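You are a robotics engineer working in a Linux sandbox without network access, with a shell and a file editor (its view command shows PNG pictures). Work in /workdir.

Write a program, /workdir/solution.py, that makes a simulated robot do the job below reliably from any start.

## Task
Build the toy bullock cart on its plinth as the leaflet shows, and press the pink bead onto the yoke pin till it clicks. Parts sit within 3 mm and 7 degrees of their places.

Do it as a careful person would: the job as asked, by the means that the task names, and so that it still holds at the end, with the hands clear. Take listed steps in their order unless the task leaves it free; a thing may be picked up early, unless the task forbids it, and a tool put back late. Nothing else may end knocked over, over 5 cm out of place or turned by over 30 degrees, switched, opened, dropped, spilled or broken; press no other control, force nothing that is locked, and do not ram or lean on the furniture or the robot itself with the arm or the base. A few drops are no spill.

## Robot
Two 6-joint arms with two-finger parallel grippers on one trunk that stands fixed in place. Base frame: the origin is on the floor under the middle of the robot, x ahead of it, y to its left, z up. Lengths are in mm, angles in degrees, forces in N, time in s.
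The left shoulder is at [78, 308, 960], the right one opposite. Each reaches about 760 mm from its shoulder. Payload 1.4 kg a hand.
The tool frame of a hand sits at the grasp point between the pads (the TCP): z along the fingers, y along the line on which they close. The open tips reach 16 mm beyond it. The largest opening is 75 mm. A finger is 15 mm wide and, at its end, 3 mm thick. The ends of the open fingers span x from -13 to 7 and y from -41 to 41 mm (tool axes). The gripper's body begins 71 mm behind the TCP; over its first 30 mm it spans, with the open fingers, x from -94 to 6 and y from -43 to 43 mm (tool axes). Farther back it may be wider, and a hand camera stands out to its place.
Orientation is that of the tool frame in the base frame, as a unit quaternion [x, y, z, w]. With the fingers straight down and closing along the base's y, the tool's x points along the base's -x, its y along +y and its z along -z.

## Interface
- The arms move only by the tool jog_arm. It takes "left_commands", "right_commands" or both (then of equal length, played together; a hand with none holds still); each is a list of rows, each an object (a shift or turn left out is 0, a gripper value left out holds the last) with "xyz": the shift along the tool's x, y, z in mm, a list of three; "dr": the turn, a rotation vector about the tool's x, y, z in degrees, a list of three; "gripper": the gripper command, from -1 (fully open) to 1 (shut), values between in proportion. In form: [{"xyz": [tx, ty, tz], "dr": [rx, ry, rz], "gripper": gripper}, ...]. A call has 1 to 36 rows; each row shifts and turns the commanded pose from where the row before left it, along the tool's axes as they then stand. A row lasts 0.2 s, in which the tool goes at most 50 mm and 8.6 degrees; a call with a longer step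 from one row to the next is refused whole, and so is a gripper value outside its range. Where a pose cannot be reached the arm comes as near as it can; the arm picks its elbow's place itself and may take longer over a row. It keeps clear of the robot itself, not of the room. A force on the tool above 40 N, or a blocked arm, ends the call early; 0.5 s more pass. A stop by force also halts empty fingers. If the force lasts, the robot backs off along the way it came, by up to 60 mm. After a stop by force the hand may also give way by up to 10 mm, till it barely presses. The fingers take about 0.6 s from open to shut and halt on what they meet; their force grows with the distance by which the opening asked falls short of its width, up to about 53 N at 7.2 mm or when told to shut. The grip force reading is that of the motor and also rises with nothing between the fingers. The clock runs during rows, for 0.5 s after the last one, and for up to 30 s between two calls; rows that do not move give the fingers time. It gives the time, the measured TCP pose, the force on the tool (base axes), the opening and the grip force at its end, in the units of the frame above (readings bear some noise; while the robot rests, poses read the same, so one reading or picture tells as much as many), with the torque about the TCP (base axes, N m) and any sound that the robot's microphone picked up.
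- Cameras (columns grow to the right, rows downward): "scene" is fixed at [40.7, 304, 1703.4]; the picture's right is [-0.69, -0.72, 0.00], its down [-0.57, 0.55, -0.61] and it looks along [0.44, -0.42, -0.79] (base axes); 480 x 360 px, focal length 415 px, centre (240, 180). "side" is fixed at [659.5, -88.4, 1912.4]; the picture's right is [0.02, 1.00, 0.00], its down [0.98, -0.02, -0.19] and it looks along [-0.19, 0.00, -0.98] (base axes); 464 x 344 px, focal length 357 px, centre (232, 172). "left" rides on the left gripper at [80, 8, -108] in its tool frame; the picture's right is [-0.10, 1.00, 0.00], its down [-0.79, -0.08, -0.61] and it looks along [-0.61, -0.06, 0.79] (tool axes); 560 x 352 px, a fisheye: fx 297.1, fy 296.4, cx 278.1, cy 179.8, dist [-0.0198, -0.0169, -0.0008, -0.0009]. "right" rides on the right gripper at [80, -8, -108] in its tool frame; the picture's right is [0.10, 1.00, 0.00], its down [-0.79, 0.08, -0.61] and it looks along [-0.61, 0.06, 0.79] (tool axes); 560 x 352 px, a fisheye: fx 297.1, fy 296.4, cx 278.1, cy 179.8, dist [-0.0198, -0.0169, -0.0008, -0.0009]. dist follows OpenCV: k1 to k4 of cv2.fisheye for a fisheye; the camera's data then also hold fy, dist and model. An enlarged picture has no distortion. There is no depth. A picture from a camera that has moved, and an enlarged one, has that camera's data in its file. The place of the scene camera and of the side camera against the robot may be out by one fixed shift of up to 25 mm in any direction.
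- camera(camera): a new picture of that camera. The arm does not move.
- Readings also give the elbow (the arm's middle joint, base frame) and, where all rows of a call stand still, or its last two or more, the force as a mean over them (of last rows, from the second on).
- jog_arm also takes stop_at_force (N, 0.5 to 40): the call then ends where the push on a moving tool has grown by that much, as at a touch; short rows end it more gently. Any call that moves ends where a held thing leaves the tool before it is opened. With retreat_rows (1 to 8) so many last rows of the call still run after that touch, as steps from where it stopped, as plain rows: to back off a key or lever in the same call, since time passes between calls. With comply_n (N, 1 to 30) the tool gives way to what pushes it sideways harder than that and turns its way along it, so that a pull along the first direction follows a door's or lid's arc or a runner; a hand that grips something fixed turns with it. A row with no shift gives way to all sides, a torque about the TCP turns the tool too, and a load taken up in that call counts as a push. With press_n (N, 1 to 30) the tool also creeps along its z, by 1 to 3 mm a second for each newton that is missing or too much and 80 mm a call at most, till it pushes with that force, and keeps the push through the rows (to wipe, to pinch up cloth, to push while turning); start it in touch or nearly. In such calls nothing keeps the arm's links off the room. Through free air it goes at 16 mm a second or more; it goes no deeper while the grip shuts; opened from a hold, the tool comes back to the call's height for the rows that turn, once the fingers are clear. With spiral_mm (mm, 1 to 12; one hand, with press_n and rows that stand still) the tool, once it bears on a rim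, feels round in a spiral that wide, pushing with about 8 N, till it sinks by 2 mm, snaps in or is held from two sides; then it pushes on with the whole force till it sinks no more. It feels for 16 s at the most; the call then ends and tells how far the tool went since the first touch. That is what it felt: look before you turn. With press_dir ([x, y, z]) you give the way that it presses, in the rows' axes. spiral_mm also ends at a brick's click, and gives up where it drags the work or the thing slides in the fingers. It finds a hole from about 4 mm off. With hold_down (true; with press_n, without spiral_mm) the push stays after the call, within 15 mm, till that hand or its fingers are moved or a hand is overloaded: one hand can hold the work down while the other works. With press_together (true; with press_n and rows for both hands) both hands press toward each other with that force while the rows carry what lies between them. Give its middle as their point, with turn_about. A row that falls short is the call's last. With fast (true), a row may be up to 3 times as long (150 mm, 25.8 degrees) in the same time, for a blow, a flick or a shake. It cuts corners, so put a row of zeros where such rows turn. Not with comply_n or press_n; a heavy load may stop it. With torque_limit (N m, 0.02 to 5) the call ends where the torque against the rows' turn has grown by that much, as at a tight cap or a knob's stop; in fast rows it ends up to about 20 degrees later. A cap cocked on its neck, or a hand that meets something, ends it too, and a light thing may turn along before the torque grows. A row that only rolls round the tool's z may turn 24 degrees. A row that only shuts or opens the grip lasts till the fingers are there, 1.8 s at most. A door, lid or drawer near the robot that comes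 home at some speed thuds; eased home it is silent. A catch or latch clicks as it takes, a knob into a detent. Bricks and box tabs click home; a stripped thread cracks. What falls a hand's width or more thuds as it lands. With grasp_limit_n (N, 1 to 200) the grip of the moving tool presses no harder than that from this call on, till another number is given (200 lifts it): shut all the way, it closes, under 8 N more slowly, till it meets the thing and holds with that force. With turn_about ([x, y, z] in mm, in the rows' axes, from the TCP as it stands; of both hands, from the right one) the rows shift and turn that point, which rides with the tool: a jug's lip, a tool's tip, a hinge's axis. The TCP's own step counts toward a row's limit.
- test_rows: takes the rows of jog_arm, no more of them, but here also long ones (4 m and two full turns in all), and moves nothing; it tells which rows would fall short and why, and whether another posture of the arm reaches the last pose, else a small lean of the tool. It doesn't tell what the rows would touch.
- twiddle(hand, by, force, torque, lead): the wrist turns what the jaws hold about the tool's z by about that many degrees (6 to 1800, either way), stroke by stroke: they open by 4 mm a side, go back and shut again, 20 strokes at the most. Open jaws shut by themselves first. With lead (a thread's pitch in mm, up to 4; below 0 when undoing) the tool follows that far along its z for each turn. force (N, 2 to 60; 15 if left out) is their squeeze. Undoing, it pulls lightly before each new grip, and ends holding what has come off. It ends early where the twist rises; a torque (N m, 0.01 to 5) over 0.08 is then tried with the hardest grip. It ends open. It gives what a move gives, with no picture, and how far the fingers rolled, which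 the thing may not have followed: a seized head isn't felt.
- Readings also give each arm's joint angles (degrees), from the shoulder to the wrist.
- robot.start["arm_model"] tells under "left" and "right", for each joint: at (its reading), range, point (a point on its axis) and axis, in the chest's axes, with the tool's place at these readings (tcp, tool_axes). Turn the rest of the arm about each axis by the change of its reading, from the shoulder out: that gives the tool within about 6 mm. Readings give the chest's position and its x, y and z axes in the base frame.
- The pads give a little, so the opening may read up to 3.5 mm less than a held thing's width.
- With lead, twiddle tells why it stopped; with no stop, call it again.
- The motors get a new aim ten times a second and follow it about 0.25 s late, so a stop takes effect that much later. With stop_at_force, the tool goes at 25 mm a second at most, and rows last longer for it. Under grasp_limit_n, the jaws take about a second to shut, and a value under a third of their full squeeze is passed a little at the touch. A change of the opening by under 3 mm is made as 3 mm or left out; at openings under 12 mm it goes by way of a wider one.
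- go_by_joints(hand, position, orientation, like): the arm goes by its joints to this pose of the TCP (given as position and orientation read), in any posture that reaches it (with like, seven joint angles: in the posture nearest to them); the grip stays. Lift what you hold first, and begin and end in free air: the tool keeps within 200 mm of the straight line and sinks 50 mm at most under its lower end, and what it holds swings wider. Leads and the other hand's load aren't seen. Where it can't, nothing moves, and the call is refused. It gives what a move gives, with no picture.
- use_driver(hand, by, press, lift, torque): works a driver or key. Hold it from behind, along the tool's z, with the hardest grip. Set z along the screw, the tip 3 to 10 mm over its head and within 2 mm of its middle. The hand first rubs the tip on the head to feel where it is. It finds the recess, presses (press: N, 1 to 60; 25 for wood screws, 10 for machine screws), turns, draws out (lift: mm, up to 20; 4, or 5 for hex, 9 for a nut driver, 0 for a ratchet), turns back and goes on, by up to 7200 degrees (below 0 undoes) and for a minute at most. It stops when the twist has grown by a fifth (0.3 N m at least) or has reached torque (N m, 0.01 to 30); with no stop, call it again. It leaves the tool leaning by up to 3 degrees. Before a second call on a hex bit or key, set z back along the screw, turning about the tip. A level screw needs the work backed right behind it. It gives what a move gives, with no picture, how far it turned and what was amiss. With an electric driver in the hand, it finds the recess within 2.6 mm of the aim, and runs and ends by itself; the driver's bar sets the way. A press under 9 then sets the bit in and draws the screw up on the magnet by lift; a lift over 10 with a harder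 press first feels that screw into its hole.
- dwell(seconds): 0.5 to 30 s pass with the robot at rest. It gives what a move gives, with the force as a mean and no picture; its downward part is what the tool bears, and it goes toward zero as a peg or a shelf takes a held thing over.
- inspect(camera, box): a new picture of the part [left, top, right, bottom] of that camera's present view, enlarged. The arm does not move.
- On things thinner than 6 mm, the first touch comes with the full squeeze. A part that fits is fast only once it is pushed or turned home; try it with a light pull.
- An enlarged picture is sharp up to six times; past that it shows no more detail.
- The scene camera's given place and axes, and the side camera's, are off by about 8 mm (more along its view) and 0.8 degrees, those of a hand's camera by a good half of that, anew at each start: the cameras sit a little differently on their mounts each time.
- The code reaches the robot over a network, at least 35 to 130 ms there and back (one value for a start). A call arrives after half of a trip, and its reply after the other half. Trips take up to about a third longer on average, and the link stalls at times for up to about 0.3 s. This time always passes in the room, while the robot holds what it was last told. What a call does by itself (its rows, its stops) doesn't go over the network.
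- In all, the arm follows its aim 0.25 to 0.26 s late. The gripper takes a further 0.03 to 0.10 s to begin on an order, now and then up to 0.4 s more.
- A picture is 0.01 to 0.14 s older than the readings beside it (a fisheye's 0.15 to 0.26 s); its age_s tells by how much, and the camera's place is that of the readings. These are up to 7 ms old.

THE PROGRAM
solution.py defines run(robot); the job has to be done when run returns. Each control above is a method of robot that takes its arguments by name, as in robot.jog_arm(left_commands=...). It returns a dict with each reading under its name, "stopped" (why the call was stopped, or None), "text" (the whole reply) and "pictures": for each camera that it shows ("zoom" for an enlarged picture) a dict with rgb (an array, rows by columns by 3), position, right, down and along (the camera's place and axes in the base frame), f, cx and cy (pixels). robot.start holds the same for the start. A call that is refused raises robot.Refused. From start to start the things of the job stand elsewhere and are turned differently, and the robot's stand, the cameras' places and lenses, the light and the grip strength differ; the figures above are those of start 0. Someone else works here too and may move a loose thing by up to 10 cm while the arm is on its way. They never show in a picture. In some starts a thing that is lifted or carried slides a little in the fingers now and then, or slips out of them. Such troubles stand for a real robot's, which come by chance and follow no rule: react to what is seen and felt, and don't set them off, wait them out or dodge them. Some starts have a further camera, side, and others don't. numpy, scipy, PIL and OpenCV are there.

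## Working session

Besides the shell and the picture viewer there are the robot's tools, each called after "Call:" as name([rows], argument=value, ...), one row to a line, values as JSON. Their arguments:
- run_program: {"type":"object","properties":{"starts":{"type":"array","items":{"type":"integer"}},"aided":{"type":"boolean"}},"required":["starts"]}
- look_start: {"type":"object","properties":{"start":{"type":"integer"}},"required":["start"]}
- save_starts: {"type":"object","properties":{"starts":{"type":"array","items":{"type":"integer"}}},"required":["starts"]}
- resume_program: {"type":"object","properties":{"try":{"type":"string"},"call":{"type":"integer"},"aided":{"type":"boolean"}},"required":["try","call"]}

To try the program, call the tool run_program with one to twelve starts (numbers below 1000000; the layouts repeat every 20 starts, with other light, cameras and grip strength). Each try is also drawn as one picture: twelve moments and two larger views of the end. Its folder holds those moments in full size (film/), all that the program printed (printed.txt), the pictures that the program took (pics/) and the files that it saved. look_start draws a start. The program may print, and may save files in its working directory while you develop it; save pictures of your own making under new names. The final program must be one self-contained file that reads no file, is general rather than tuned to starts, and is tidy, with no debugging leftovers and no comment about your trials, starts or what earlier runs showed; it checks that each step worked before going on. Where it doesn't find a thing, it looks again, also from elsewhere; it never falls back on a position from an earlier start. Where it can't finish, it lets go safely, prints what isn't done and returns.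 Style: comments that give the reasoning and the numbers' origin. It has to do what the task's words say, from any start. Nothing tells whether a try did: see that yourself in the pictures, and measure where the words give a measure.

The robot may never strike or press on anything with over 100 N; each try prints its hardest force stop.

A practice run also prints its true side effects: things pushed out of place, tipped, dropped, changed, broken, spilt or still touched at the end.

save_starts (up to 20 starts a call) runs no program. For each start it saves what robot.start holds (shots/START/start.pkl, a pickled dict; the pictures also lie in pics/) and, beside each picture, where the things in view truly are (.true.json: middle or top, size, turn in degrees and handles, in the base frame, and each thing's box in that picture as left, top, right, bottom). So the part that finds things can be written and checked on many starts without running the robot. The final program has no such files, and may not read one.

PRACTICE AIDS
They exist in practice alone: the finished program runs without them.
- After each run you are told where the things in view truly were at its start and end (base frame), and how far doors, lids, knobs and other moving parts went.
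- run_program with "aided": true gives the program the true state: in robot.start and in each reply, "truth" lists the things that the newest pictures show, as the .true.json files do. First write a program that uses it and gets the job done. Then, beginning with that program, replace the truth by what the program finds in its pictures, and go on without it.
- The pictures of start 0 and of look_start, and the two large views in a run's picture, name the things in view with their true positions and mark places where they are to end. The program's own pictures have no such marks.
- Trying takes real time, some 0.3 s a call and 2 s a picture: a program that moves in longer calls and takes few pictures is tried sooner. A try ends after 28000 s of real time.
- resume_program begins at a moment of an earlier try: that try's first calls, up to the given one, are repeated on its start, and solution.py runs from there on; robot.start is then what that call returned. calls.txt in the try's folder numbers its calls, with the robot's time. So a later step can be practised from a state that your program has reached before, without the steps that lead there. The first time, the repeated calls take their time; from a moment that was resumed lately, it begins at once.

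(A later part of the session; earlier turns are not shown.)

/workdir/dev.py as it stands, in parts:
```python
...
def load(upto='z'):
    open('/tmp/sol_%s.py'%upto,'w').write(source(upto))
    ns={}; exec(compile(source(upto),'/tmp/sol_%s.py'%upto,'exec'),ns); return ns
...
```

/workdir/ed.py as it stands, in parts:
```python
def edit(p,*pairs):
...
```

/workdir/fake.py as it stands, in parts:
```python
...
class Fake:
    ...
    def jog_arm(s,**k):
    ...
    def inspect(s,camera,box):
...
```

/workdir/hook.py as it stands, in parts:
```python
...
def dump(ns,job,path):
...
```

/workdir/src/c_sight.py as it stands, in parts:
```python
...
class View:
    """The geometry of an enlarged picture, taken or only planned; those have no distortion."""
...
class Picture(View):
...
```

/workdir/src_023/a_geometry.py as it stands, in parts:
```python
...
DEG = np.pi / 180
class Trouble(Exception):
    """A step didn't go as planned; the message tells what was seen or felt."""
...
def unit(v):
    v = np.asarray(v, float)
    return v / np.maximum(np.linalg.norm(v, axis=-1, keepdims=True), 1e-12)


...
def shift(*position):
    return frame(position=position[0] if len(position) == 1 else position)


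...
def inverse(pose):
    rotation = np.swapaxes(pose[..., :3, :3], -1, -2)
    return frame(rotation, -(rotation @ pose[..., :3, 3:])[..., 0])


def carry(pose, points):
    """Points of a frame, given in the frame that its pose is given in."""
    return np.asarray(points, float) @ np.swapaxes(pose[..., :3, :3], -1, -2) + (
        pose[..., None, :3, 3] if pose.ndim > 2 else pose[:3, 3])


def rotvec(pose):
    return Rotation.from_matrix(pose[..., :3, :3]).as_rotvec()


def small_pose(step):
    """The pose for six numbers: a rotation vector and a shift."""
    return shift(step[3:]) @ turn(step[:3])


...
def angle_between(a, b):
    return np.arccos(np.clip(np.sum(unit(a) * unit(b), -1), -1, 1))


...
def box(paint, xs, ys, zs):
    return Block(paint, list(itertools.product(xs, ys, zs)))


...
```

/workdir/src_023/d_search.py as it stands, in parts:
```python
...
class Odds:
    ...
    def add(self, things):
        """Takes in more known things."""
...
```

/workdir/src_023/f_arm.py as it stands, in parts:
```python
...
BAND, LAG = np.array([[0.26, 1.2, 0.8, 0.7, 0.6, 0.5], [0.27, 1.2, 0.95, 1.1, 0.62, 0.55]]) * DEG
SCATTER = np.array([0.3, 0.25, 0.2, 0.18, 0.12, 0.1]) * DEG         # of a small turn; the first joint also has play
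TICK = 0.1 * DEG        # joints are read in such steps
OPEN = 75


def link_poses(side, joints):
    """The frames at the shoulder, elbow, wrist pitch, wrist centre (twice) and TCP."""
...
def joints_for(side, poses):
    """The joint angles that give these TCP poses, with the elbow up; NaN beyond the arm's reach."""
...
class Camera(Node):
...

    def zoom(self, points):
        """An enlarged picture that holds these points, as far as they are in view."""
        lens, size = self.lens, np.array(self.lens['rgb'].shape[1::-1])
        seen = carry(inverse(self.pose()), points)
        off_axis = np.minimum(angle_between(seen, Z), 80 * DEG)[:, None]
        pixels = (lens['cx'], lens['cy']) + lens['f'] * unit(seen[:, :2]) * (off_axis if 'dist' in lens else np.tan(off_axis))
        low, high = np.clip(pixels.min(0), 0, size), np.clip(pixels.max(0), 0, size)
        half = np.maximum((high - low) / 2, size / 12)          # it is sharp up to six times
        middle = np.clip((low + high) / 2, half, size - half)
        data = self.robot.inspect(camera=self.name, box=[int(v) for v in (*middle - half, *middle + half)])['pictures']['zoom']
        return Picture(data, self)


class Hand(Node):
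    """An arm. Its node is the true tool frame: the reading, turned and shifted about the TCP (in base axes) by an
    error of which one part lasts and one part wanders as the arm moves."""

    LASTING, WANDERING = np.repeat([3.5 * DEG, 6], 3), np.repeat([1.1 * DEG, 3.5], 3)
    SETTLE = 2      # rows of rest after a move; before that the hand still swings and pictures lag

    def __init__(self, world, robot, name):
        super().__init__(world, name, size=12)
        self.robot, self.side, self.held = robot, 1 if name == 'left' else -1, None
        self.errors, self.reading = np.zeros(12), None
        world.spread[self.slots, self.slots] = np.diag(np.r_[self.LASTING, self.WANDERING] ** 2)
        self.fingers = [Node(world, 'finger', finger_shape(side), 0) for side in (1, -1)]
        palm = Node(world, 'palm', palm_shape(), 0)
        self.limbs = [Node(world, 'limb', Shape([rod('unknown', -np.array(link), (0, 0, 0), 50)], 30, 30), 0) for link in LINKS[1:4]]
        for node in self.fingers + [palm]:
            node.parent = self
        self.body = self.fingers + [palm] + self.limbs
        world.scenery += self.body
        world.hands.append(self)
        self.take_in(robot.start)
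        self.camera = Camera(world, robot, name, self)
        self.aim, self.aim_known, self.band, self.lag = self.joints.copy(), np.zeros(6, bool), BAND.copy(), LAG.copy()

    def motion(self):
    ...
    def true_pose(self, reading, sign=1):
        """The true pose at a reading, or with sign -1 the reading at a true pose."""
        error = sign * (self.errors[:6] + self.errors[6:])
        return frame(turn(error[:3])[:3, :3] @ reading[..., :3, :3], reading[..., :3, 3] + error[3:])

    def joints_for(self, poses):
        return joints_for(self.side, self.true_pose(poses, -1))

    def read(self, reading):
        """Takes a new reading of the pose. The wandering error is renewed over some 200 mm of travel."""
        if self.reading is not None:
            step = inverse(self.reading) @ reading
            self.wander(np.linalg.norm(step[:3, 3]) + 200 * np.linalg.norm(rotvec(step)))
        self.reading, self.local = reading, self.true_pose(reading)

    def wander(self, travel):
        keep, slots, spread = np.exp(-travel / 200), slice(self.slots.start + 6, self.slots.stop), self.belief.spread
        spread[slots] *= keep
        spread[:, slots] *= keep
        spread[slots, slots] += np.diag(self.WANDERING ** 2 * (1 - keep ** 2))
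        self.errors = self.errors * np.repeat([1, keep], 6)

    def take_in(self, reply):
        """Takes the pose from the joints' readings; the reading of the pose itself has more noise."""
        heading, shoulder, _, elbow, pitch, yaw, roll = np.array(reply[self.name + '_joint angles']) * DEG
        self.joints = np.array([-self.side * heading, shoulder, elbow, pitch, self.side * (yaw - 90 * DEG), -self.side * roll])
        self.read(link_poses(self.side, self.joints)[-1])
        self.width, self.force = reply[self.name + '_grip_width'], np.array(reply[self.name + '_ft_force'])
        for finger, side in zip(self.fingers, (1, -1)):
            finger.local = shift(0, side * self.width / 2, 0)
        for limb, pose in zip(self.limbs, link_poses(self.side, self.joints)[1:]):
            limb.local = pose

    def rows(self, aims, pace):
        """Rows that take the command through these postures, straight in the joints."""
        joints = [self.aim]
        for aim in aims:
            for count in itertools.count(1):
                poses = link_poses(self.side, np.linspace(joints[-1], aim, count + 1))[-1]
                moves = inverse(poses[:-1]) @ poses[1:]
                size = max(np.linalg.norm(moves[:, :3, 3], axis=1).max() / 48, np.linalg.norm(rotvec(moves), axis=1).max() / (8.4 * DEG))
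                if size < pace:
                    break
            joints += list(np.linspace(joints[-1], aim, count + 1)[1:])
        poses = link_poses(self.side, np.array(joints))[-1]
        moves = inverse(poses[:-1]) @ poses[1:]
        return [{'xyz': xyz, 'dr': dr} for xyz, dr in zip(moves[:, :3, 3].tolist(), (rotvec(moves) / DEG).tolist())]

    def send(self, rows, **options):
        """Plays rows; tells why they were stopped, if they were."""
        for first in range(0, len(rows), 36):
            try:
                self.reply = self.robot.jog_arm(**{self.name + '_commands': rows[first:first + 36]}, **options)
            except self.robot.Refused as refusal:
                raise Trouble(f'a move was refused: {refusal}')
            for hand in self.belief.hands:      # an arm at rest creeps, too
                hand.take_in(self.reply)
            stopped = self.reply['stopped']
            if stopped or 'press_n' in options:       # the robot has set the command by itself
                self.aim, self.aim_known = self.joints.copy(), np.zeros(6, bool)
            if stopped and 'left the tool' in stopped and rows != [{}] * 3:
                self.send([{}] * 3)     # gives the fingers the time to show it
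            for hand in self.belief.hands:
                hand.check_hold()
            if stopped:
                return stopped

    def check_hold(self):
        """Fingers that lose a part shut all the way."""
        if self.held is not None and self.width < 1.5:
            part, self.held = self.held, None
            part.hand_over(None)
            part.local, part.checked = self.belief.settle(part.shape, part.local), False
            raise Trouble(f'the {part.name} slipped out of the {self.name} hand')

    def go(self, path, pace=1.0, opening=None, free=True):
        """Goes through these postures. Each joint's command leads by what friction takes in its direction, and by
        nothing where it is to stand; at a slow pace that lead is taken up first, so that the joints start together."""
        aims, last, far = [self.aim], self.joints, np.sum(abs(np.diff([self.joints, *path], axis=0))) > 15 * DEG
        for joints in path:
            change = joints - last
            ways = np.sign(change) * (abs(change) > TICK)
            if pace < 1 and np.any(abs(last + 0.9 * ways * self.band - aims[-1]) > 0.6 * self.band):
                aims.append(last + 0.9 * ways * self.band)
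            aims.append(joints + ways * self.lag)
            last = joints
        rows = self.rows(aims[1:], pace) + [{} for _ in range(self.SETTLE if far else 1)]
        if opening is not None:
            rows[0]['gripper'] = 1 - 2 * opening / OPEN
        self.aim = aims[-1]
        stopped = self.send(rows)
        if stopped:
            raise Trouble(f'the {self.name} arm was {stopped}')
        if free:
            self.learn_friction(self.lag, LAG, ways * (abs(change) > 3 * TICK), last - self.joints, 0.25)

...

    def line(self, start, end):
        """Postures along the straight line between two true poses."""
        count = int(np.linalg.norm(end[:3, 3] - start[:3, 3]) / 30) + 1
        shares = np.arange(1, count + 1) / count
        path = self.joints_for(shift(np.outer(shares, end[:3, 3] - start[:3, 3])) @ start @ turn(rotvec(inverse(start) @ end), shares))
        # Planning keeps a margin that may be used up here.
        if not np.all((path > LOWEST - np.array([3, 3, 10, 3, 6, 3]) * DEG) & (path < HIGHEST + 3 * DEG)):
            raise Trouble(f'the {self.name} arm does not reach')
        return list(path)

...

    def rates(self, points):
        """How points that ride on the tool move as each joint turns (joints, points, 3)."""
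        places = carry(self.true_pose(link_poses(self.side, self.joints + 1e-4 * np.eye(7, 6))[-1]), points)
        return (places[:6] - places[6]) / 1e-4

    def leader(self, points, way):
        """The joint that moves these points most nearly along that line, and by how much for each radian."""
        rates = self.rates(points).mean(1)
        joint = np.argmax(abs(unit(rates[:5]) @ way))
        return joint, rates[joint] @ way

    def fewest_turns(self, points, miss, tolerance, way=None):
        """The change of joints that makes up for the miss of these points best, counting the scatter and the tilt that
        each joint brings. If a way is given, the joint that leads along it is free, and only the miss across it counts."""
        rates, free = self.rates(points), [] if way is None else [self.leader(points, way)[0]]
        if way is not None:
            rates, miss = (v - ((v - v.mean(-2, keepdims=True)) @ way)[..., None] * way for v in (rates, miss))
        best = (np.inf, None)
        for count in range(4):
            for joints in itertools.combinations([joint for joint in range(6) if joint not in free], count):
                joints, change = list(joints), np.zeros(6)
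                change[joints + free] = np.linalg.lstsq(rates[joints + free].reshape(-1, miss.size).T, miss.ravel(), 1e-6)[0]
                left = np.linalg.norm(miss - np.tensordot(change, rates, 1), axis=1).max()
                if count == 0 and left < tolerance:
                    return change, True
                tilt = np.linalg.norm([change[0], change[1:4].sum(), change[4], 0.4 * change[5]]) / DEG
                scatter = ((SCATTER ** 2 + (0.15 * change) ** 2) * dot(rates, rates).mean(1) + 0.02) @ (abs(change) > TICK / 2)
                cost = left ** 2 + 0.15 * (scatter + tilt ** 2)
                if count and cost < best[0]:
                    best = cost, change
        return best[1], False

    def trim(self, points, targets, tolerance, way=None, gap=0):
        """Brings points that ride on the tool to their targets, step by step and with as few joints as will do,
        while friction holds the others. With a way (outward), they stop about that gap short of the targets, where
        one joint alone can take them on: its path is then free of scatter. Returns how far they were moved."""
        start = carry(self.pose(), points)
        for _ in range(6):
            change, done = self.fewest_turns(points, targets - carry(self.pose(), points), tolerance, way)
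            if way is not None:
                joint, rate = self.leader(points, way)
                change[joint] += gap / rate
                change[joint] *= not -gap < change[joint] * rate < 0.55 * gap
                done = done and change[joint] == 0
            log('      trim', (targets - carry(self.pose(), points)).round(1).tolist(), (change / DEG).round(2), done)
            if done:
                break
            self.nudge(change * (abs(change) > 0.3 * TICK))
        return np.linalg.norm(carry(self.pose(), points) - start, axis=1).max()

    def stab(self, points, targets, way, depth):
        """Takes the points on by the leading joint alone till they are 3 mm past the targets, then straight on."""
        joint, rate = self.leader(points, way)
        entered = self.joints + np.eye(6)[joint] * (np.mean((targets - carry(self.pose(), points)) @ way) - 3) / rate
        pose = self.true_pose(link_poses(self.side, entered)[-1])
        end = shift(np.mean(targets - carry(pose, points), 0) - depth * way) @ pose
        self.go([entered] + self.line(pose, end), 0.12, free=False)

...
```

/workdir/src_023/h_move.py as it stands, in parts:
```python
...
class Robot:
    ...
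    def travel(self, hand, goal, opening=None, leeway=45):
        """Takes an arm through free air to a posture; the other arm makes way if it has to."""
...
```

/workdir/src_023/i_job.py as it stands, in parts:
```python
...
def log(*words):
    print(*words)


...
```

```bash
cd /workdir && cat /tmp/sc.py; ls runs | tail -8; cat fake.py; cat dev.py | head -80
```

```text
import sys,pickle,numpy as np
sys.path.insert(0,'/workdir')
import dev
globals().update(dev.load('f'))
np.set_printoptions(suppress=True,linewidth=200,precision=1,legacy='1.25')
run=sys.argv[1]; a,b=int(sys.argv[2]),int(sys.argv[3]); f=open('/workdir/runs/%s/replies.pkl'%run,'rb')
def J(r,h):
    s=1 if h=='left' else -1
    heading, shoulder, _, elbow, pitch, yaw, roll = np.array(r[h + '_joint angles']) * DEG
    return np.array([-s * heading, shoulder, elbow, pitch, s * (yaw - 90 * DEG), -s * roll])
cmd={}
def chain(s,q):
    P=link_poses(s,q); return [P[0][:3,3],P[1][:3,3],P[2][:3,3],P[3][:3,3],carry(P[5],[-44,0,-90]),P[5][:3,3]]
def segd(a,b,c,d):
    t=np.linspace(0,1,30)[:,None]; return np.linalg.norm((a+t*(b-a))[:,None]-(c+t*(d-c)),axis=-1).min()
for n in range(0,b+1):
    try: name,k,r=pickle.load(f)
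    except EOFError: break
    if name=='start':
        for h,s in(('left',1),('right',-1)): cmd[h]=link_poses(s,J(r,h))[-1]
    if name!='jog_arm': continue
    h='left' if 'left_commands' in k else 'right'; s=1 if h=='left' else -1
    for row in k[h+'_commands']: cmd[h]=cmd[h]@small_pose(np.r_[np.array(row.get('dr',[0,0,0]))*DEG,row.get('xyz',[0,0,0])])
    q=J(r,h); qc=joints_for(s,cmd[h])
    A,B=chain(1,J(r,'left')),chain(-1,J(r,'right'))
    D=np.array([[segd(A[i],A[i+1],B[j],B[j+1]) for j in range(5)] for i in range(5)])
    if n>=a and (len(sys.argv)<5 or abs(q-qc).max()>2.5*DEG): print(n,h,len(k[h+'_commands']),'q',q/DEG,'cmd-q',(qc-q)/DEG,'arms %.0f'%D.min(),np.unravel_index(D.argmin(),D.shape),'F',r[h+'_ft_force'],r['stopped'])
021_start1
021_start2
022_start1
022_start3
023_start1
023_start3
024_start0
fake_start1
"""offline stand-in: exact kinematics + constant error, ray-cast pictures, parts stick to the fingers"""
import sys,time; sys.path.insert(0,'/workdir')
import dev,numpy as np,cv2,pickle
NS=dev.load(); globals().update(NS)
class Fake:
    class Refused(Exception): pass
    def __init__(s,start,render=True):
        s.start=dev.pk('/workdir/shots/%d/start'%start); s.W=W=World(); L=dev.pk('/workdir/layouts')[start]; s.t=0; s.render=render; s.n=0
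        lo=L['tb'][1]; W.table.shape=Shape([box('table',(lo[0],lo[0]+900),(lo[1],lo[1]+1185),(-1,0))],50,100)
        for k,t in enumerate([W.table,W.leaflet,W.left_tray,W.right_tray,W.plinth]+W.parts):
            t.local=L[k][1] if k in L else shift(680,-520,740); W.scenery.append(t)
        s.h={n:Hand(W,s,n) for n in('left','right')}; rng=np.random.default_rng(start)
        for h in s.h.values():
            h.errors=np.r_[h.LASTING*rng.normal(size=6)*.7*render,np.zeros(6)]; h.read(h.reading); h.cmd=link_poses(h.side,h.joints)[-1]; h.q=h.joints.copy(); h.w=75
        s.fixed={n:camera_pose(p) for n,p in s.start['pictures'].items()}
    def reply(s):
        r=dict(stopped=None,text='',t=s.t)
        for n,h in s.h.items():
            T=link_poses(h.side,h.q)[-1]; q=(h.q/DEG).round(1)
            r.update({n+'_position':T[:3,3],n+'_orientation':Rotation.from_matrix(T[:3,:3]).as_quat(),n+'_grip_width':h.w,n+'_ft_force':np.zeros(3),n+'_joint angles':[-h.side*q[0],q[1],0,q[2],q[3],90+h.side*q[4],-h.side*q[5]]})
        for n,h in s.h.items(): h.take_in(r)
        return r
    def jog_arm(s,**k):
        for n,h in s.h.items():
            h.n=TICK*np.random.normal(size=6)*s.render; hist=[]
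            for row in k.get(n+'_commands',[]):
                assert np.linalg.norm(row.get('xyz',0))<=50 and np.linalg.norm(row.get('dr',0))<=8.6
                h.cmd=h.cmd@small_pose(np.r_[np.array(row.get('dr',[0,0,0]))*DEG,row.get('xyz',[0,0,0])]); q=joints_for(h.side,h.cmd); s.t+=.2
                if np.all(np.isfinite(q)): hist.append(q)
                if 'gripper' in row and len(hist): h.q=np.clip(h.q,q-BAND+h.n,q+BAND+h.n)
                if 'gripper' in row:
                    s.reply(); w=75*(1-row['gripper'])/2
                    if w>h.w and h.held: h.held.hand_over(None); h.held=None
                    if w<h.w and not h.held:
                        for t in s.W.parts+[s.W.plinth]:
                            x,y,z=carry(inverse(h.pose())@t.pose(),t.shape.points).T; b,f,i,_=finger_spans(z); m=(z<16)&(z>-60)&(x>b)&(x<f)&(abs(y)<h.w/2+1)
                            if m.sum()>5 and (y-i)[m].max()-(y+i)[m].min()>w:
                                hi,lo=(y-i)[m].max(),(y+i)[m].min(); w=hi-lo; t.hand_over(h); t.local=shift(0,-(hi+lo)/2,0)@t.local; h.held=t; break
                    h.w=w; s.t+=.5
            if hist:
                H=np.array([getattr(h,'c0',hist[0])]+hist+hist[-1:]*2); h.c0=hist[-1]
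                for a,b,c in zip(H,H[1:],H[2:]):
                    q=.2*a+.6*b+.2*c; h.q=h.q+np.where((b-a)*(c-b)<-1e-5,.7,1)*(np.clip(h.q,q-BAND+h.n,q+BAND+h.n)-h.q)
        s.t+=.6; return s.reply()
    def inspect(s,camera,box):
        p=s.start['pictures'][camera]; b=np.array(box,float).reshape(2,2)-[p['cx'],p['cy']]; s.t+=.1
        if camera in s.h:
            h=s.h[camera]; given=h.reading@h.camera.mount; true=h.pose()@h.camera.mount; size=np.array([560,560])
            c=np.array([(x,y) for x in b[:,0] for y in b[:,1]]); r=np.linalg.norm(c,axis=1,keepdims=True); c=c/r*np.tan(np.minimum(r/p['f'],1.1))
        else: given=s.fixed[camera]; true=shift(8,-10,5)@given; size=np.array(p['rgb'].shape[1::-1]); c=b/p['f']
        f=(size/np.ptp(c,axis=0)).min(); cc=size/2-f*(c.min(0)+c.max(0))/2; im=np.zeros((size[1],size[0],3),np.uint8)
        if s.render:
            px=np.argwhere(np.ones(size[::-1]//2))[:,::-1]*2+1.; rays=unit(np.c_[(px-cc)/f,np.ones(len(px))])@true[:3,:3].T; D=np.full(len(px),1e5); C=np.full((len(px),3),120.)
            for t in s.W.scenery:
                v=t.middle()-true[:3,3]; d=np.linalg.norm(v); m=np.flatnonzero(rays@v>(np.sqrt(d*d-t.shape.reach**2) if d>t.shape.reach else -1e9))
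                if len(m):
                    dist,_,pa,no=Stage([(t.shape,t.pose())],true[:3,3]).cast(rays[m]); k=dist<D[m]; D[m[k]]=dist[k]; C[m[k]]=PAINT_TABLE[pa[k],:3]*(.75+.35*abs(no[k]@unit([.3,.2,1])))[:,None]
            im=cv2.resize(cv2.GaussianBlur(np.clip(C,0,255).reshape(*size[::-1]//2,3),(0,0),.5),tuple(size),interpolation=cv2.INTER_CUBIC).clip(0,255).astype(np.uint8)
        return dict(pictures=dict(zoom=dict(rgb=im,f=f,cx=cc[0],cy=cc[1],position=given[:3,3],right=given[:3,0],down=given[:3,1],along=given[:3,2])))
if __name__=='__main__':
    import os,shutil; d='/workdir/runs/fake_start%s'%sys.argv[2]; shutil.rmtree(d,ignore_errors=True); os.makedirs(d); os.chdir(d)
    src=dev.source()+open('/workdir/'+sys.argv[1]).read(); open('solution.py','w').write(src); ns={}; exec(compile(src,'solution.py','exec'),ns); ns['run'](Fake(int(sys.argv[2])))
"""dev loader: concatenates src/*.py (tunable numbers marked with ~) into one namespace"""
import re,glob,pickle,json,os,numpy as np,cv2
NUM=re.compile(r'~(-?\d+\.\d+)')
def source(upto='z'):
    return ''.join(NUM.sub(r'\1',open(f).read()) for f in sorted(glob.glob('/workdir/src/*.py')) if os.path.basename(f)[0]<=upto)
def load(upto='z'):
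    open('/tmp/sol_%s.py'%upto,'w').write(source(upto))
    ns={}; exec(compile(source(upto),'/tmp/sol_%s.py'%upto,'exec'),ns); return ns
def pk(f): return pickle.load(open(f if f.endswith('.pkl') else f+'.pkl','rb'))
def truth(s):
    th={}
    for f in glob.glob(f'/workdir/shots/{s%20}/pics/*.true.json'):
        for t in json.load(open(f))['things']: th[(t['name'],tuple(t['centre']))]=t
    return list(th.values())
def overlay(B,pic,things=None,scale=2,flip=True,edges=None,crop=None,found=True):
    im=cv2.resize(np.clip(getattr(pic,'raw',pic.rgb),0,255).astype(np.uint8),None,fx=scale,fy=scale,interpolation=cv2.INTER_CUBIC)
    if edges is None: edges=B.edges(pic,things or B.scenery,1500)
    for e in edges:
        tr=np.ones(len(e))
        if found and len(e):
            e.measure(); e.evidence(np.zeros(6),1.2); tr=e.trust
        for p,t in zip(e.pixels,tr):
            cv2.circle(im,tuple(int(v) for v in ((p+.5)*scale-.5)*16),int(16*max(0.7,scale*.5)),(0,255,255) if t>.5 else (255,0,255),-1,cv2.LINE_AA,4)
    if crop is not None:
        p=np.vstack([e.pixels for e in edges if e.thing in crop] or [np.array([[0,0],[50,50]])])*scale; lo=np.maximum(p.min(0)-20,0).astype(int); hi=(p.max(0)+20).astype(int); im=im[lo[1]:hi[1],lo[0]:hi[0]]
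    return np.ascontiguousarray(im[::-1,::-1]) if flip else im
def sheet(ims,out,cols,cell=None,names=None):
    if cell: ims=[cv2.resize(i,None,fx=cell/max(i.shape[:2]),fy=cell/max(i.shape[:2]),interpolation=cv2.INTER_AREA) for i in ims]
    w=max(i.shape[1] for i in ims);h=max(i.shape[0] for i in ims);R=(len(ims)+cols-1)//cols
    T=np.zeros((h*R,w*cols,3),np.uint8)
    for k,i in enumerate(ims):
        y,x=k//cols*h,k%cols*w; T[y:y+i.shape[0],x:x+i.shape[1]]=i
        if names: cv2.putText(T,str(names[k]),(x+3,y+14),0,.5,(0,0,0),3); cv2.putText(T,str(names[k]),(x+3,y+14),0,.5,(255,255,0),1)
    cv2.imwrite('/workdir/v/'+out+'.png',T[...,::-1])
```

```bash
cd /workdir && cat > /tmp/sc2.py <<'E'
import sys,pickle,numpy as np
sys.path.insert(0,'/workdir')
import dev
globals().update(dev.load('f'))
np.set_printoptions(suppress=True,linewidth=200,precision=2,legacy='1.25')
def J(r,h):
    s=1 if h=='left' else -1
    heading, shoulder, _, elbow, pitch, yaw, roll = np.array(r[h + '_joint angles']) * DEG
    return np.array([-s * heading, shoulder, elbow, pitch, s * (yaw - 90 * DEG), -s * roll])
out=[]
for run in sys.argv[1:]:
    f=open('/workdir/runs/%s/replies.pkl'%run,'rb'); cmd={}; last={}
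    for n in range(9999):
        try: name,k,r=pickle.load(f)
        except EOFError: break
        if name=='start':
            for h,s in(('left',1),('right',-1)): cmd[h]=link_poses(s,J(r,h))[-1]; last[h]=J(r,h)
        if name!='jog_arm': continue
        h='left' if 'left_commands' in k else 'right'; s=1 if h=='left' else -1; H=[joints_for(s,cmd[h])]
        for row in k[h+'_commands']:
            cmd[h]=cmd[h]@small_pose(np.r_[np.array(row.get('dr',[0,0,0]))*DEG,row.get('xyz',[0,0,0])]); H.append(joints_for(s,cmd[h]))
        q=J(r,h); out.append(dict(run=run,n=n,h=h,q0=last[h],q=q,H=np.array(H),F=r[h+'_ft_force'],w=r[h+'_grip_width'],stopped=r['stopped'],opts=[x for x in k if 'commands' not in x])); last[h]=q
pickle.dump(out,open('/tmp/cmds.pkl','wb'))
for run in sys.argv[1:]:
  for h in('left','right'):
    S=[o for o in out if o['run']==run and o['h']==h and abs(o['q']-o['q0']).max()>8*DEG]
    print(run,h,len(S),[o['n'] for o in out if o['run']==run and o['h']==h and (o['stopped'] or o['opts'])])
    for j in range(6):
        up,dn=[],[]
        for o in S:
            d=np.diff(o['H'][:,j]); d=d[abs(d)>1e-5]
            if len(d)>2 and np.all(np.sign(d[-3:])==np.sign(d[-1])) and abs(d[-3:].sum())>2.5*DEG: (up if d[-1]>0 else dn).append((o['H'][-1,j]-o['q'][j])/DEG)
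        f=lambda v:'%5.2f +-%.2f (%d)'%(np.median(v),1.48*np.median(abs(v-np.median(v))),len(v)) if v else '-'
        print('   J%d up %s  down %s'%(j+1,f(up),f(dn)))
E
python /tmp/sc2.py 023_start1 023_start3
```

```text
023_start1 left 8 []
   J1 up -0.26 +-0.48 (2)  down  0.33 +-0.00 (1)
   J2 up  0.77 +-0.02 (3)  down -0.53 +-0.19 (2)
   J3 up -0.47 +-0.00 (1)  down -2.48 +-1.45 (2)
   J4 up  0.65 +-0.00 (1)  down -3.30 +-0.00 (1)
   J5 up -  down -0.79 +-0.02 (2)
   J6 up  0.23 +-0.94 (2)  down -1.05 +-0.00 (1)
023_start1 right 22 [34]
   J1 up  0.30 +-0.81 (5)  down -0.13 +-0.75 (5)
   J2 up   nan +-nan (10)  down -1.53 +-1.80 (5)
   J3 up  1.43 +-62.34 (5)  down   nan +-nan (5)
   J4 up   nan +-nan (7)  down -0.78 +-14.48 (6)
   J5 up  0.83 +-0.09 (3)  down  3.87 +-6.08 (6)
   J6 up  0.25 +-1.17 (7)  down -55.28 +-0.54 (3)
023_start3 left 30 []
   J1 up -0.08 +-0.19 (9)  down  0.09 +-0.30 (8)
   J2 up  1.05 +-0.47 (11)  down -0.68 +-0.42 (11)
   J3 up  0.42 +-0.35 (8)  down -1.23 +-0.20 (6)
   J4 up  0.69 +-0.19 (8)  down -0.55 +-0.52 (8)
   J5 up  0.64 +-0.30 (7)  down -1.00 +-0.11 (6)
   J6 up  0.53 +-0.21 (9)  down -0.66 +-0.34 (7)
023_start3 right 42 []
   J1 up  0.03 +-0.19 (9)  down -0.06 +-0.14 (10)
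   J2 up  0.91 +-0.35 (19)  down -0.92 +-0.47 (11)
   J3 up  0.61 +-0.18 (9)  down -0.76 +-0.49 (11)
   J4 up  0.46 +-0.45 (9)  down -0.89 +-0.26 (8)
   J5 up  0.74 +-0.08 (7)  down -0.74 +-0.21 (6)
   J6 up  0.68 +-0.16 (11)  down -0.60 +-0.10 (7)
```

```bash
cd /workdir && cat > /tmp/e1.py <<'E'
from ed import edit
edit('f',
("TICK = 0.1 * DEG        # joints are read in such steps\n",
"""TICK = 0.1 * DEG        # joints are read in such steps
STIFFNESS = np.array([80, 80, 80, 10, 10, 10]) * 1000.0     # N mm a radian; from how joints lag under a known push
HELD_UP = np.array([2.5, 4.5, 4.5, 4.5, 4, 4]) * DEG        # twice the most that a joint falls short in free air
"""),
("    def zoom(self, points):", "class Hand(Node):",
'''    def box(self, points):
        """The corners of the part of the camera's view that holds these points, as far as they are in it."""
        lens, size = self.lens, np.array(self.lens['rgb'].shape[1::-1])
        seen = carry(inverse(self.pose()), points)
        off_axis = np.minimum(angle_between(seen, Z), 80 * DEG)[:, None]
        pixels = (lens['cx'], lens['cy']) + lens['f'] * unit(seen[:, :2]) * (off_axis if 'dist' in lens else np.tan(off_axis))
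        low, high = np.clip(pixels.min(0), 0, size), np.clip(pixels.max(0), 0, size)
        half = np.maximum((high - low) / 2, size / 12)          # it is sharp up to six times
        middle = np.clip((low + high) / 2, half, size - half)
        return np.array([middle - half, middle + half]).astype(int)

    def zoom(self, points):
        return Picture(self.robot.inspect(camera=self.name, box=self.box(points).ravel().tolist())['pictures']['zoom'], self)

    def preview(self, points):
        """The view that a hand's enlarged picture of these points would have."""
        lens, size = self.lens, np.full(2, self.lens['rgb'].shape[1])
        corners = np.array(list(itertools.product(*(self.box(points) - (lens['cx'], lens['cy'])).T))) / lens['f']
        corners = unit(corners) * np.tan(np.minimum(np.linalg.norm(corners, axis=1, keepdims=True), 1.1))
        focal = size[0] / np.ptp(corners, axis=0).max()
        return View(self, focal, (size - focal * (corners.min(0) + corners.max(0))) / 2, size)


'''),
("        self.aim, self.aim_known, self.band, self.lag = self.joints.copy(), np.zeros(6, bool), BAND.copy(), LAG.copy()\n",
"""        self.band, self.lag = BAND.copy(), LAG.copy()
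        self.lose_aim()
"""),
("    def read(self, reading):", "    def wander(self, travel):", ""),
("""    def wander(self, travel):
""", '''    def wander(self, travel):
        """The wandering error is renewed over some 200 mm of travel."""
'''),
("    def take_in(self, reply):", "    def rows(self, aims, pace):",
'''    def stand(self, joints, width):
        """Sets the arm's frames to a posture, a real or an imagined one."""
        poses = link_poses(self.side, joints)
        if self.reading is not None:
            step = inverse(self.reading) @ poses[-1]
            self.wander(np.linalg.norm(step[:3, 3]) + 200 * np.linalg.norm(rotvec(step)))
        self.joints, self.width, self.reading, self.local = joints, width, poses[-1], self.true_pose(poses[-1])
        for finger, side in zip(self.fingers, (1, -1)):
            finger.local = shift(0, side * width / 2, 0)
        for limb, pose in zip(self.limbs, poses[1:]):
            limb.local = pose

    def take_in(self, reply):
        """Takes the pose from the joints' readings; the reading of the pose itself has more noise."""
        heading, shoulder, _, elbow, pitch, yaw, roll = np.array(reply[self.name + '_joint angles']) * DEG
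        self.stand(np.array([-self.side * heading, shoulder, elbow, pitch, self.side * (yaw - 90 * DEG), -self.side * roll]),
                   reply[self.name + '_grip_width'])

    def lose_aim(self):
        """The aim is the posture to which the motors pull. It can't be read, only reckoned from the rows sent (which
        add up to aim + bias) and from where the joints stop. Once the robot has set it by itself, that starts anew."""
        self.aim, self.bias, self.aim_known = self.joints.copy(), np.zeros(6), np.zeros(6, bool)

'''),
('''        """Rows that take the command through these postures, straight in the joints."""
        joints = [self.aim]
        for aim in aims:
''','''        """Rows that take the aim through these postures, straight in the joints."""
        joints, self.aim = [self.aim + self.bias], aims[-1]
        for aim in np.add(aims, self.bias):
'''),
("    def send(self, rows, **options):", "    def check_hold(self):",
'''    def send(self, rows):
        """Plays rows. Returns all that the robot tells of them."""
        told = ''
        for first in range(0, len(rows), 36):
            try:
                reply = self.robot.jog_arm(**{self.name + '_commands': rows[first:first + 36]})
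            except self.robot.Refused as refusal:
                self.lose_aim()
                raise Trouble(f'a move was refused: {refusal}')
            stopped, told = reply['stopped'], told + reply['text']
            if stopped and self.held is not None:
                reply = self.robot.dwell(seconds=0.6)       # if the part is gone, the fingers show it by then
            for hand in self.belief.hands:      # an arm at rest creeps, too
                hand.take_in(reply)
            if stopped:
                self.lose_aim()
            for hand in self.belief.hands:
                hand.check_hold()
            if stopped:
                raise Trouble(f'the {self.name} arm was {stopped}')
        return told

'''),
("    def go(self, path, pace=1.0, opening=None, free=True):", "    def line(self, start, end):",
'''    def relax(self, *rows):
        """Takes the aim back to the joints, so that the arm no longer pushes; then plays these rows."""
        return self.send(self.rows([self.joints], 1) + list(rows))

    def go(self, path, pace=1.0, opening=None, free=True):
        """Goes through these postures. Each joint's aim leads by what friction takes in its direction, and by nothing
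        where it is to stand; at a slow pace that lead is taken up first, so that the joints start together.
        A free move is one that should touch nothing."""
        aims, last, far = [self.aim], self.joints, np.sum(abs(np.diff([self.joints, *path], axis=0))) > 15 * DEG
        for joints in path:
            change = joints - last
            ways = np.sign(change) * (abs(change) > TICK)
            if pace < 1 and np.any(abs(last + 0.9 * ways * self.band - aims[-1]) > 0.6 * self.band):
                aims.append(last + 0.9 * ways * self.band)
            aims.append(joints + ways * self.lag)
            last = joints
        rows = self.rows(aims[1:], pace) + [{} for _ in range(self.SETTLE if far else 1)]
        if opening is not None:
            rows[0]['gripper'] = 1 - 2 * opening / OPEN
        self.send(rows)
        if free and (self.held is None or not self.held.large):       # under the plinth's weight the arm sags
            if self.aim_known.all() and np.any(abs(last - self.joints) > HELD_UP):
                log('      held up', ((last - self.joints) / DEG).round(1))
                self.relax()
                self.lose_aim()
                raise Trouble(f'something holds the {self.name} arm up')
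            known = self.aim_known
            self.learn_friction(self.lag, LAG, ways * (abs(change) > 3 * TICK), last - self.joints, 0.25)
            # A bias that outlasts long moves is a fault in the sum of the rows.
            self.bias = self.bias * np.where(known, 0.7 if far else 1, 0.1)

    def learn_friction(self, band, usual, ways, miss, gain):
        """A joint that falls short has its aim elsewhere than reckoned, or a wider band. The bias is bounded,
        since it may just as well be a touch that holds the joint back."""
        most = np.where(self.aim_known, 2, 6) * DEG
        bias = np.clip(self.bias + abs(ways) * np.where(self.aim_known, gain, 0.8) * miss, -most, most)
        band[:] = np.clip(band + 0.3 * gain * self.aim_known * ways * miss, 0.7 * usual, 1.4 * usual)
        self.aim, self.bias, self.aim_known = self.aim + self.bias - bias, bias, self.aim_known | (ways != 0)

    def nudge(self, change):
        """Turns some joints a little while friction holds the rest. From rest a joint jumps by half a degree at least,
        so smaller turns are made by a pulse of one row: the drive passes on 0.6 of that, and the joint makes 0.7 of
        what lies beyond its band. Returns False if the joints act as though the hand had met something."""
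        start, ways, small = self.joints, np.sign(change), abs(change) < 0.65 * DEG
        change = np.where(small, change, change - 0.15 * DEG * ways)        # going too far would cost more
        lead = np.where(small, (change / 0.7 + ways * self.band) / 0.6, change + ways * self.band)
        aims = [start + lead, start + ~small * lead, start + ~small * change]
        if np.any(abs(self.aim - start) > 0.5 * self.band):
            aims.insert(0, start)
        self.send(self.rows(aims, 1))
        miss = start + change - self.joints + 0.5 * TICK * ways * (self.joints == start)
        if np.any(self.aim_known & (abs(miss) > 1.3 * DEG + 0.15 * abs(change))):
            log('      nudge blocked', (miss / DEG).round(1))
            self.relax()
            return False
        self.learn_friction(self.band, BAND, ways, miss / np.where(small, 0.7, 1), np.where(small, 0.45, 0.25))
        return True

'''),
("    def rates(self, points):",
'''    def withdraw(self, move, pace=0.4):
        """Gets away from a touch by that shift or, where the arm can't do so, by rising from the shoulder."""
        try:
            path = self.line(self.pose(), shift(move) @ self.pose())
        except Trouble:
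            path = [self.joints - np.eye(6)[1] * np.linalg.norm(move) / 450]
        self.go(path, pace, free=False)

    def rates(self, points):'''),
("            rates, miss = (v - ((v - v.mean(-2, keepdims=True)) @ way)[..., None] * way for v in (rates, miss))\n" if 0 else "        if way is not None:\n            rates, miss = (", "        best = (np.inf, None)\n        for count in range(4):",
'''        if way is not None:     # it matters less that the points arrive together
            rates, miss = (v - 0.6 * ((v - v.mean(-2, keepdims=True)) @ way)[..., None] * way for v in (rates, miss))
'''),
("one joint alone can take them on: its path is then free of scatter. Returns how far they were moved.\"\"\"",
 "one joint alone can take them on: its path is then free of scatter. Returns how far they were moved (infinite\n        after a touch).\"\"\""),
("            self.nudge(change * (abs(change) > 0.3 * TICK))\n", "            if not self.nudge(change * (abs(change) > 0.3 * TICK)):\n                return np.inf\n"),
("    def stab(self, points, targets, way, depth):", None,
'''    def led_on(self, points, way, distance):
        """The posture in which the leading joint alone has moved these points that far along the way."""
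        joint, rate = self.leader(points, way)
        return self.joints + np.eye(6)[joint] * distance / rate

    def stab(self, points, targets, way, depth):
        """Takes the points on by the leading joint alone till they are 3 mm past the targets, then straight on."""
        entered = self.led_on(points, way, np.mean((targets - carry(self.pose(), points)) @ way) - 3)
        pose = self.true_pose(link_poses(self.side, entered)[-1])
        end = shift(np.mean(targets - carry(pose, points), 0) - depth * way) @ pose
        self.go([entered] + self.line(pose, end), 0.12, free=False)

    def bear(self, point, loads):
        """Bears on what the hand touches with each load in turn: a force (N) at that point of the tool and a torque
        (N mm) about it, in base axes. The wrist is so soft that an aim which merely lay beyond the touch would bend it;
        instead each joint's aim leads by its share of the load. Returns what the robot tells."""
        tools = self.true_pose(link_poses(self.side, self.joints + 1e-4 * np.eye(7, 6))[-1]) @ shift(point)
        rates = np.c_[tools[:6, :3, 3] - tools[6, :3, 3], rotvec(tools[:6] @ inverse(tools[6]))] / 1e-4
        leads = np.asarray(loads) @ rates.T / STIFFNESS
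        leads += self.band * np.clip(3 * leads / self.band, -1, 1)
        return self.send(self.rows(list(self.joints + leads), 0.35) + [{}])

    def grip(self, opening):
        self.relax({'gripper': 1 - 2 * opening / OPEN}, {})
'''))
E
cat ed.py; python /tmp/e1.py; grep -n "self.force\|hand.force\|\.reply" src/*.py; python - <<'E'
import pickle
f=open('/workdir/runs/023_start1/replies.pkl','rb')
for n in range(40):
    name,k,r=pickle.load(f)
    if n in(34,): print(n,name,r['stopped'],'|',r['text'], list(r))
E
```

```text
def edit(p,*pairs):
    p=p if '/' in p or p.endswith('.py') else [f for f in __import__('glob').glob('/workdir/src/%s*.py'%p)][0]
    s=open(p).read()
    for pair in pairs:
        if len(pair)==3:
            a,z,b=pair; assert s.count(a)==1,(p,a,s.count(a)); i=s.index(a); j=s.index(z,i+1) if z else len(s); s=s[:i]+b+s[j:]
        else:
            a,b=pair; assert s.count(a)==1,(p,a,s.count(a)); s=s.replace(a,b)
    open(p,'w').write(s)
src/i_job.py:146:                    log('   stabbed', miss().round(2).tolist(), hand.force)
src/i_job.py:159:                    log('   pressed', miss().round(2).tolist(), hand.reply['stopped'], hand.reply['text'][-300:].replace('\n', ' | '))
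src/i_job.py:162:                    log('   pushed', miss().round(2).tolist(), hand.force)
34 jog_arm stopped in row 5 (right hand): the held thing left the tool; the commanded pose is now the measured one | t: 68.8
left_position: [120.8, 529.0, 1043.8]
left_orientation: [-0.608, 0.788, 0.054, 0.075]
left_ft_force: [-0.5, -0.1, -0.3]
left_moment: [0.0, 0.02, -0.03]
left_grip_width: 74.9
left_finger_force: 0.1
left_joint angles: [-75.3, -6.1, 0.0, 94.8, 80.6, 89.7, 0.0]
left_elbow: [58.0, 292.1, 1222.9]
right_position: [507.7, -43.2, 856.6]
right_orientation: [-0.531, 0.813, 0.099, 0.219]
right_ft_force: [0.8, 0.1, 0.5]
right_moment: [-0.02, -0.02, 0.01]
right_grip_width: 0.0
right_finger_force: 45.5
right_joint angles: [28.4, 43.8, 0.0, 73.5, 38.0, 76.9, -35.0]
right_elbow: [238.1, -204.0, 1150.0]
right joints allow a turn about the tool's z of: [160.0, -80.0]
chest position: [-0.1, -0.1, 960.2]
chest axes: [[1.0, 0.0, 0.0], [0.0, 1.0, 0.0], [0.0, 0.0, 1.0]]
stopped in row 5 (right hand): the held thing left the tool; the commanded pose is now the measured one ['stopped', 'text', 't', 'left_position', 'left_orientation', 'left_ft_force', 'left_moment', 'left_grip_width', 'left_finger_force', 'left_joint angles', 'left_elbow', 'right_position', 'right_orientation', 'right_ft_force', 'right_moment', 'right_grip_width', 'right_finger_force', 'right_joint angles', 'right_elbow', "right joints allow a turn about the tool's z of", 'chest position', 'chest axes', 'stopped in row 5 (right hand)', 'pictures']
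```

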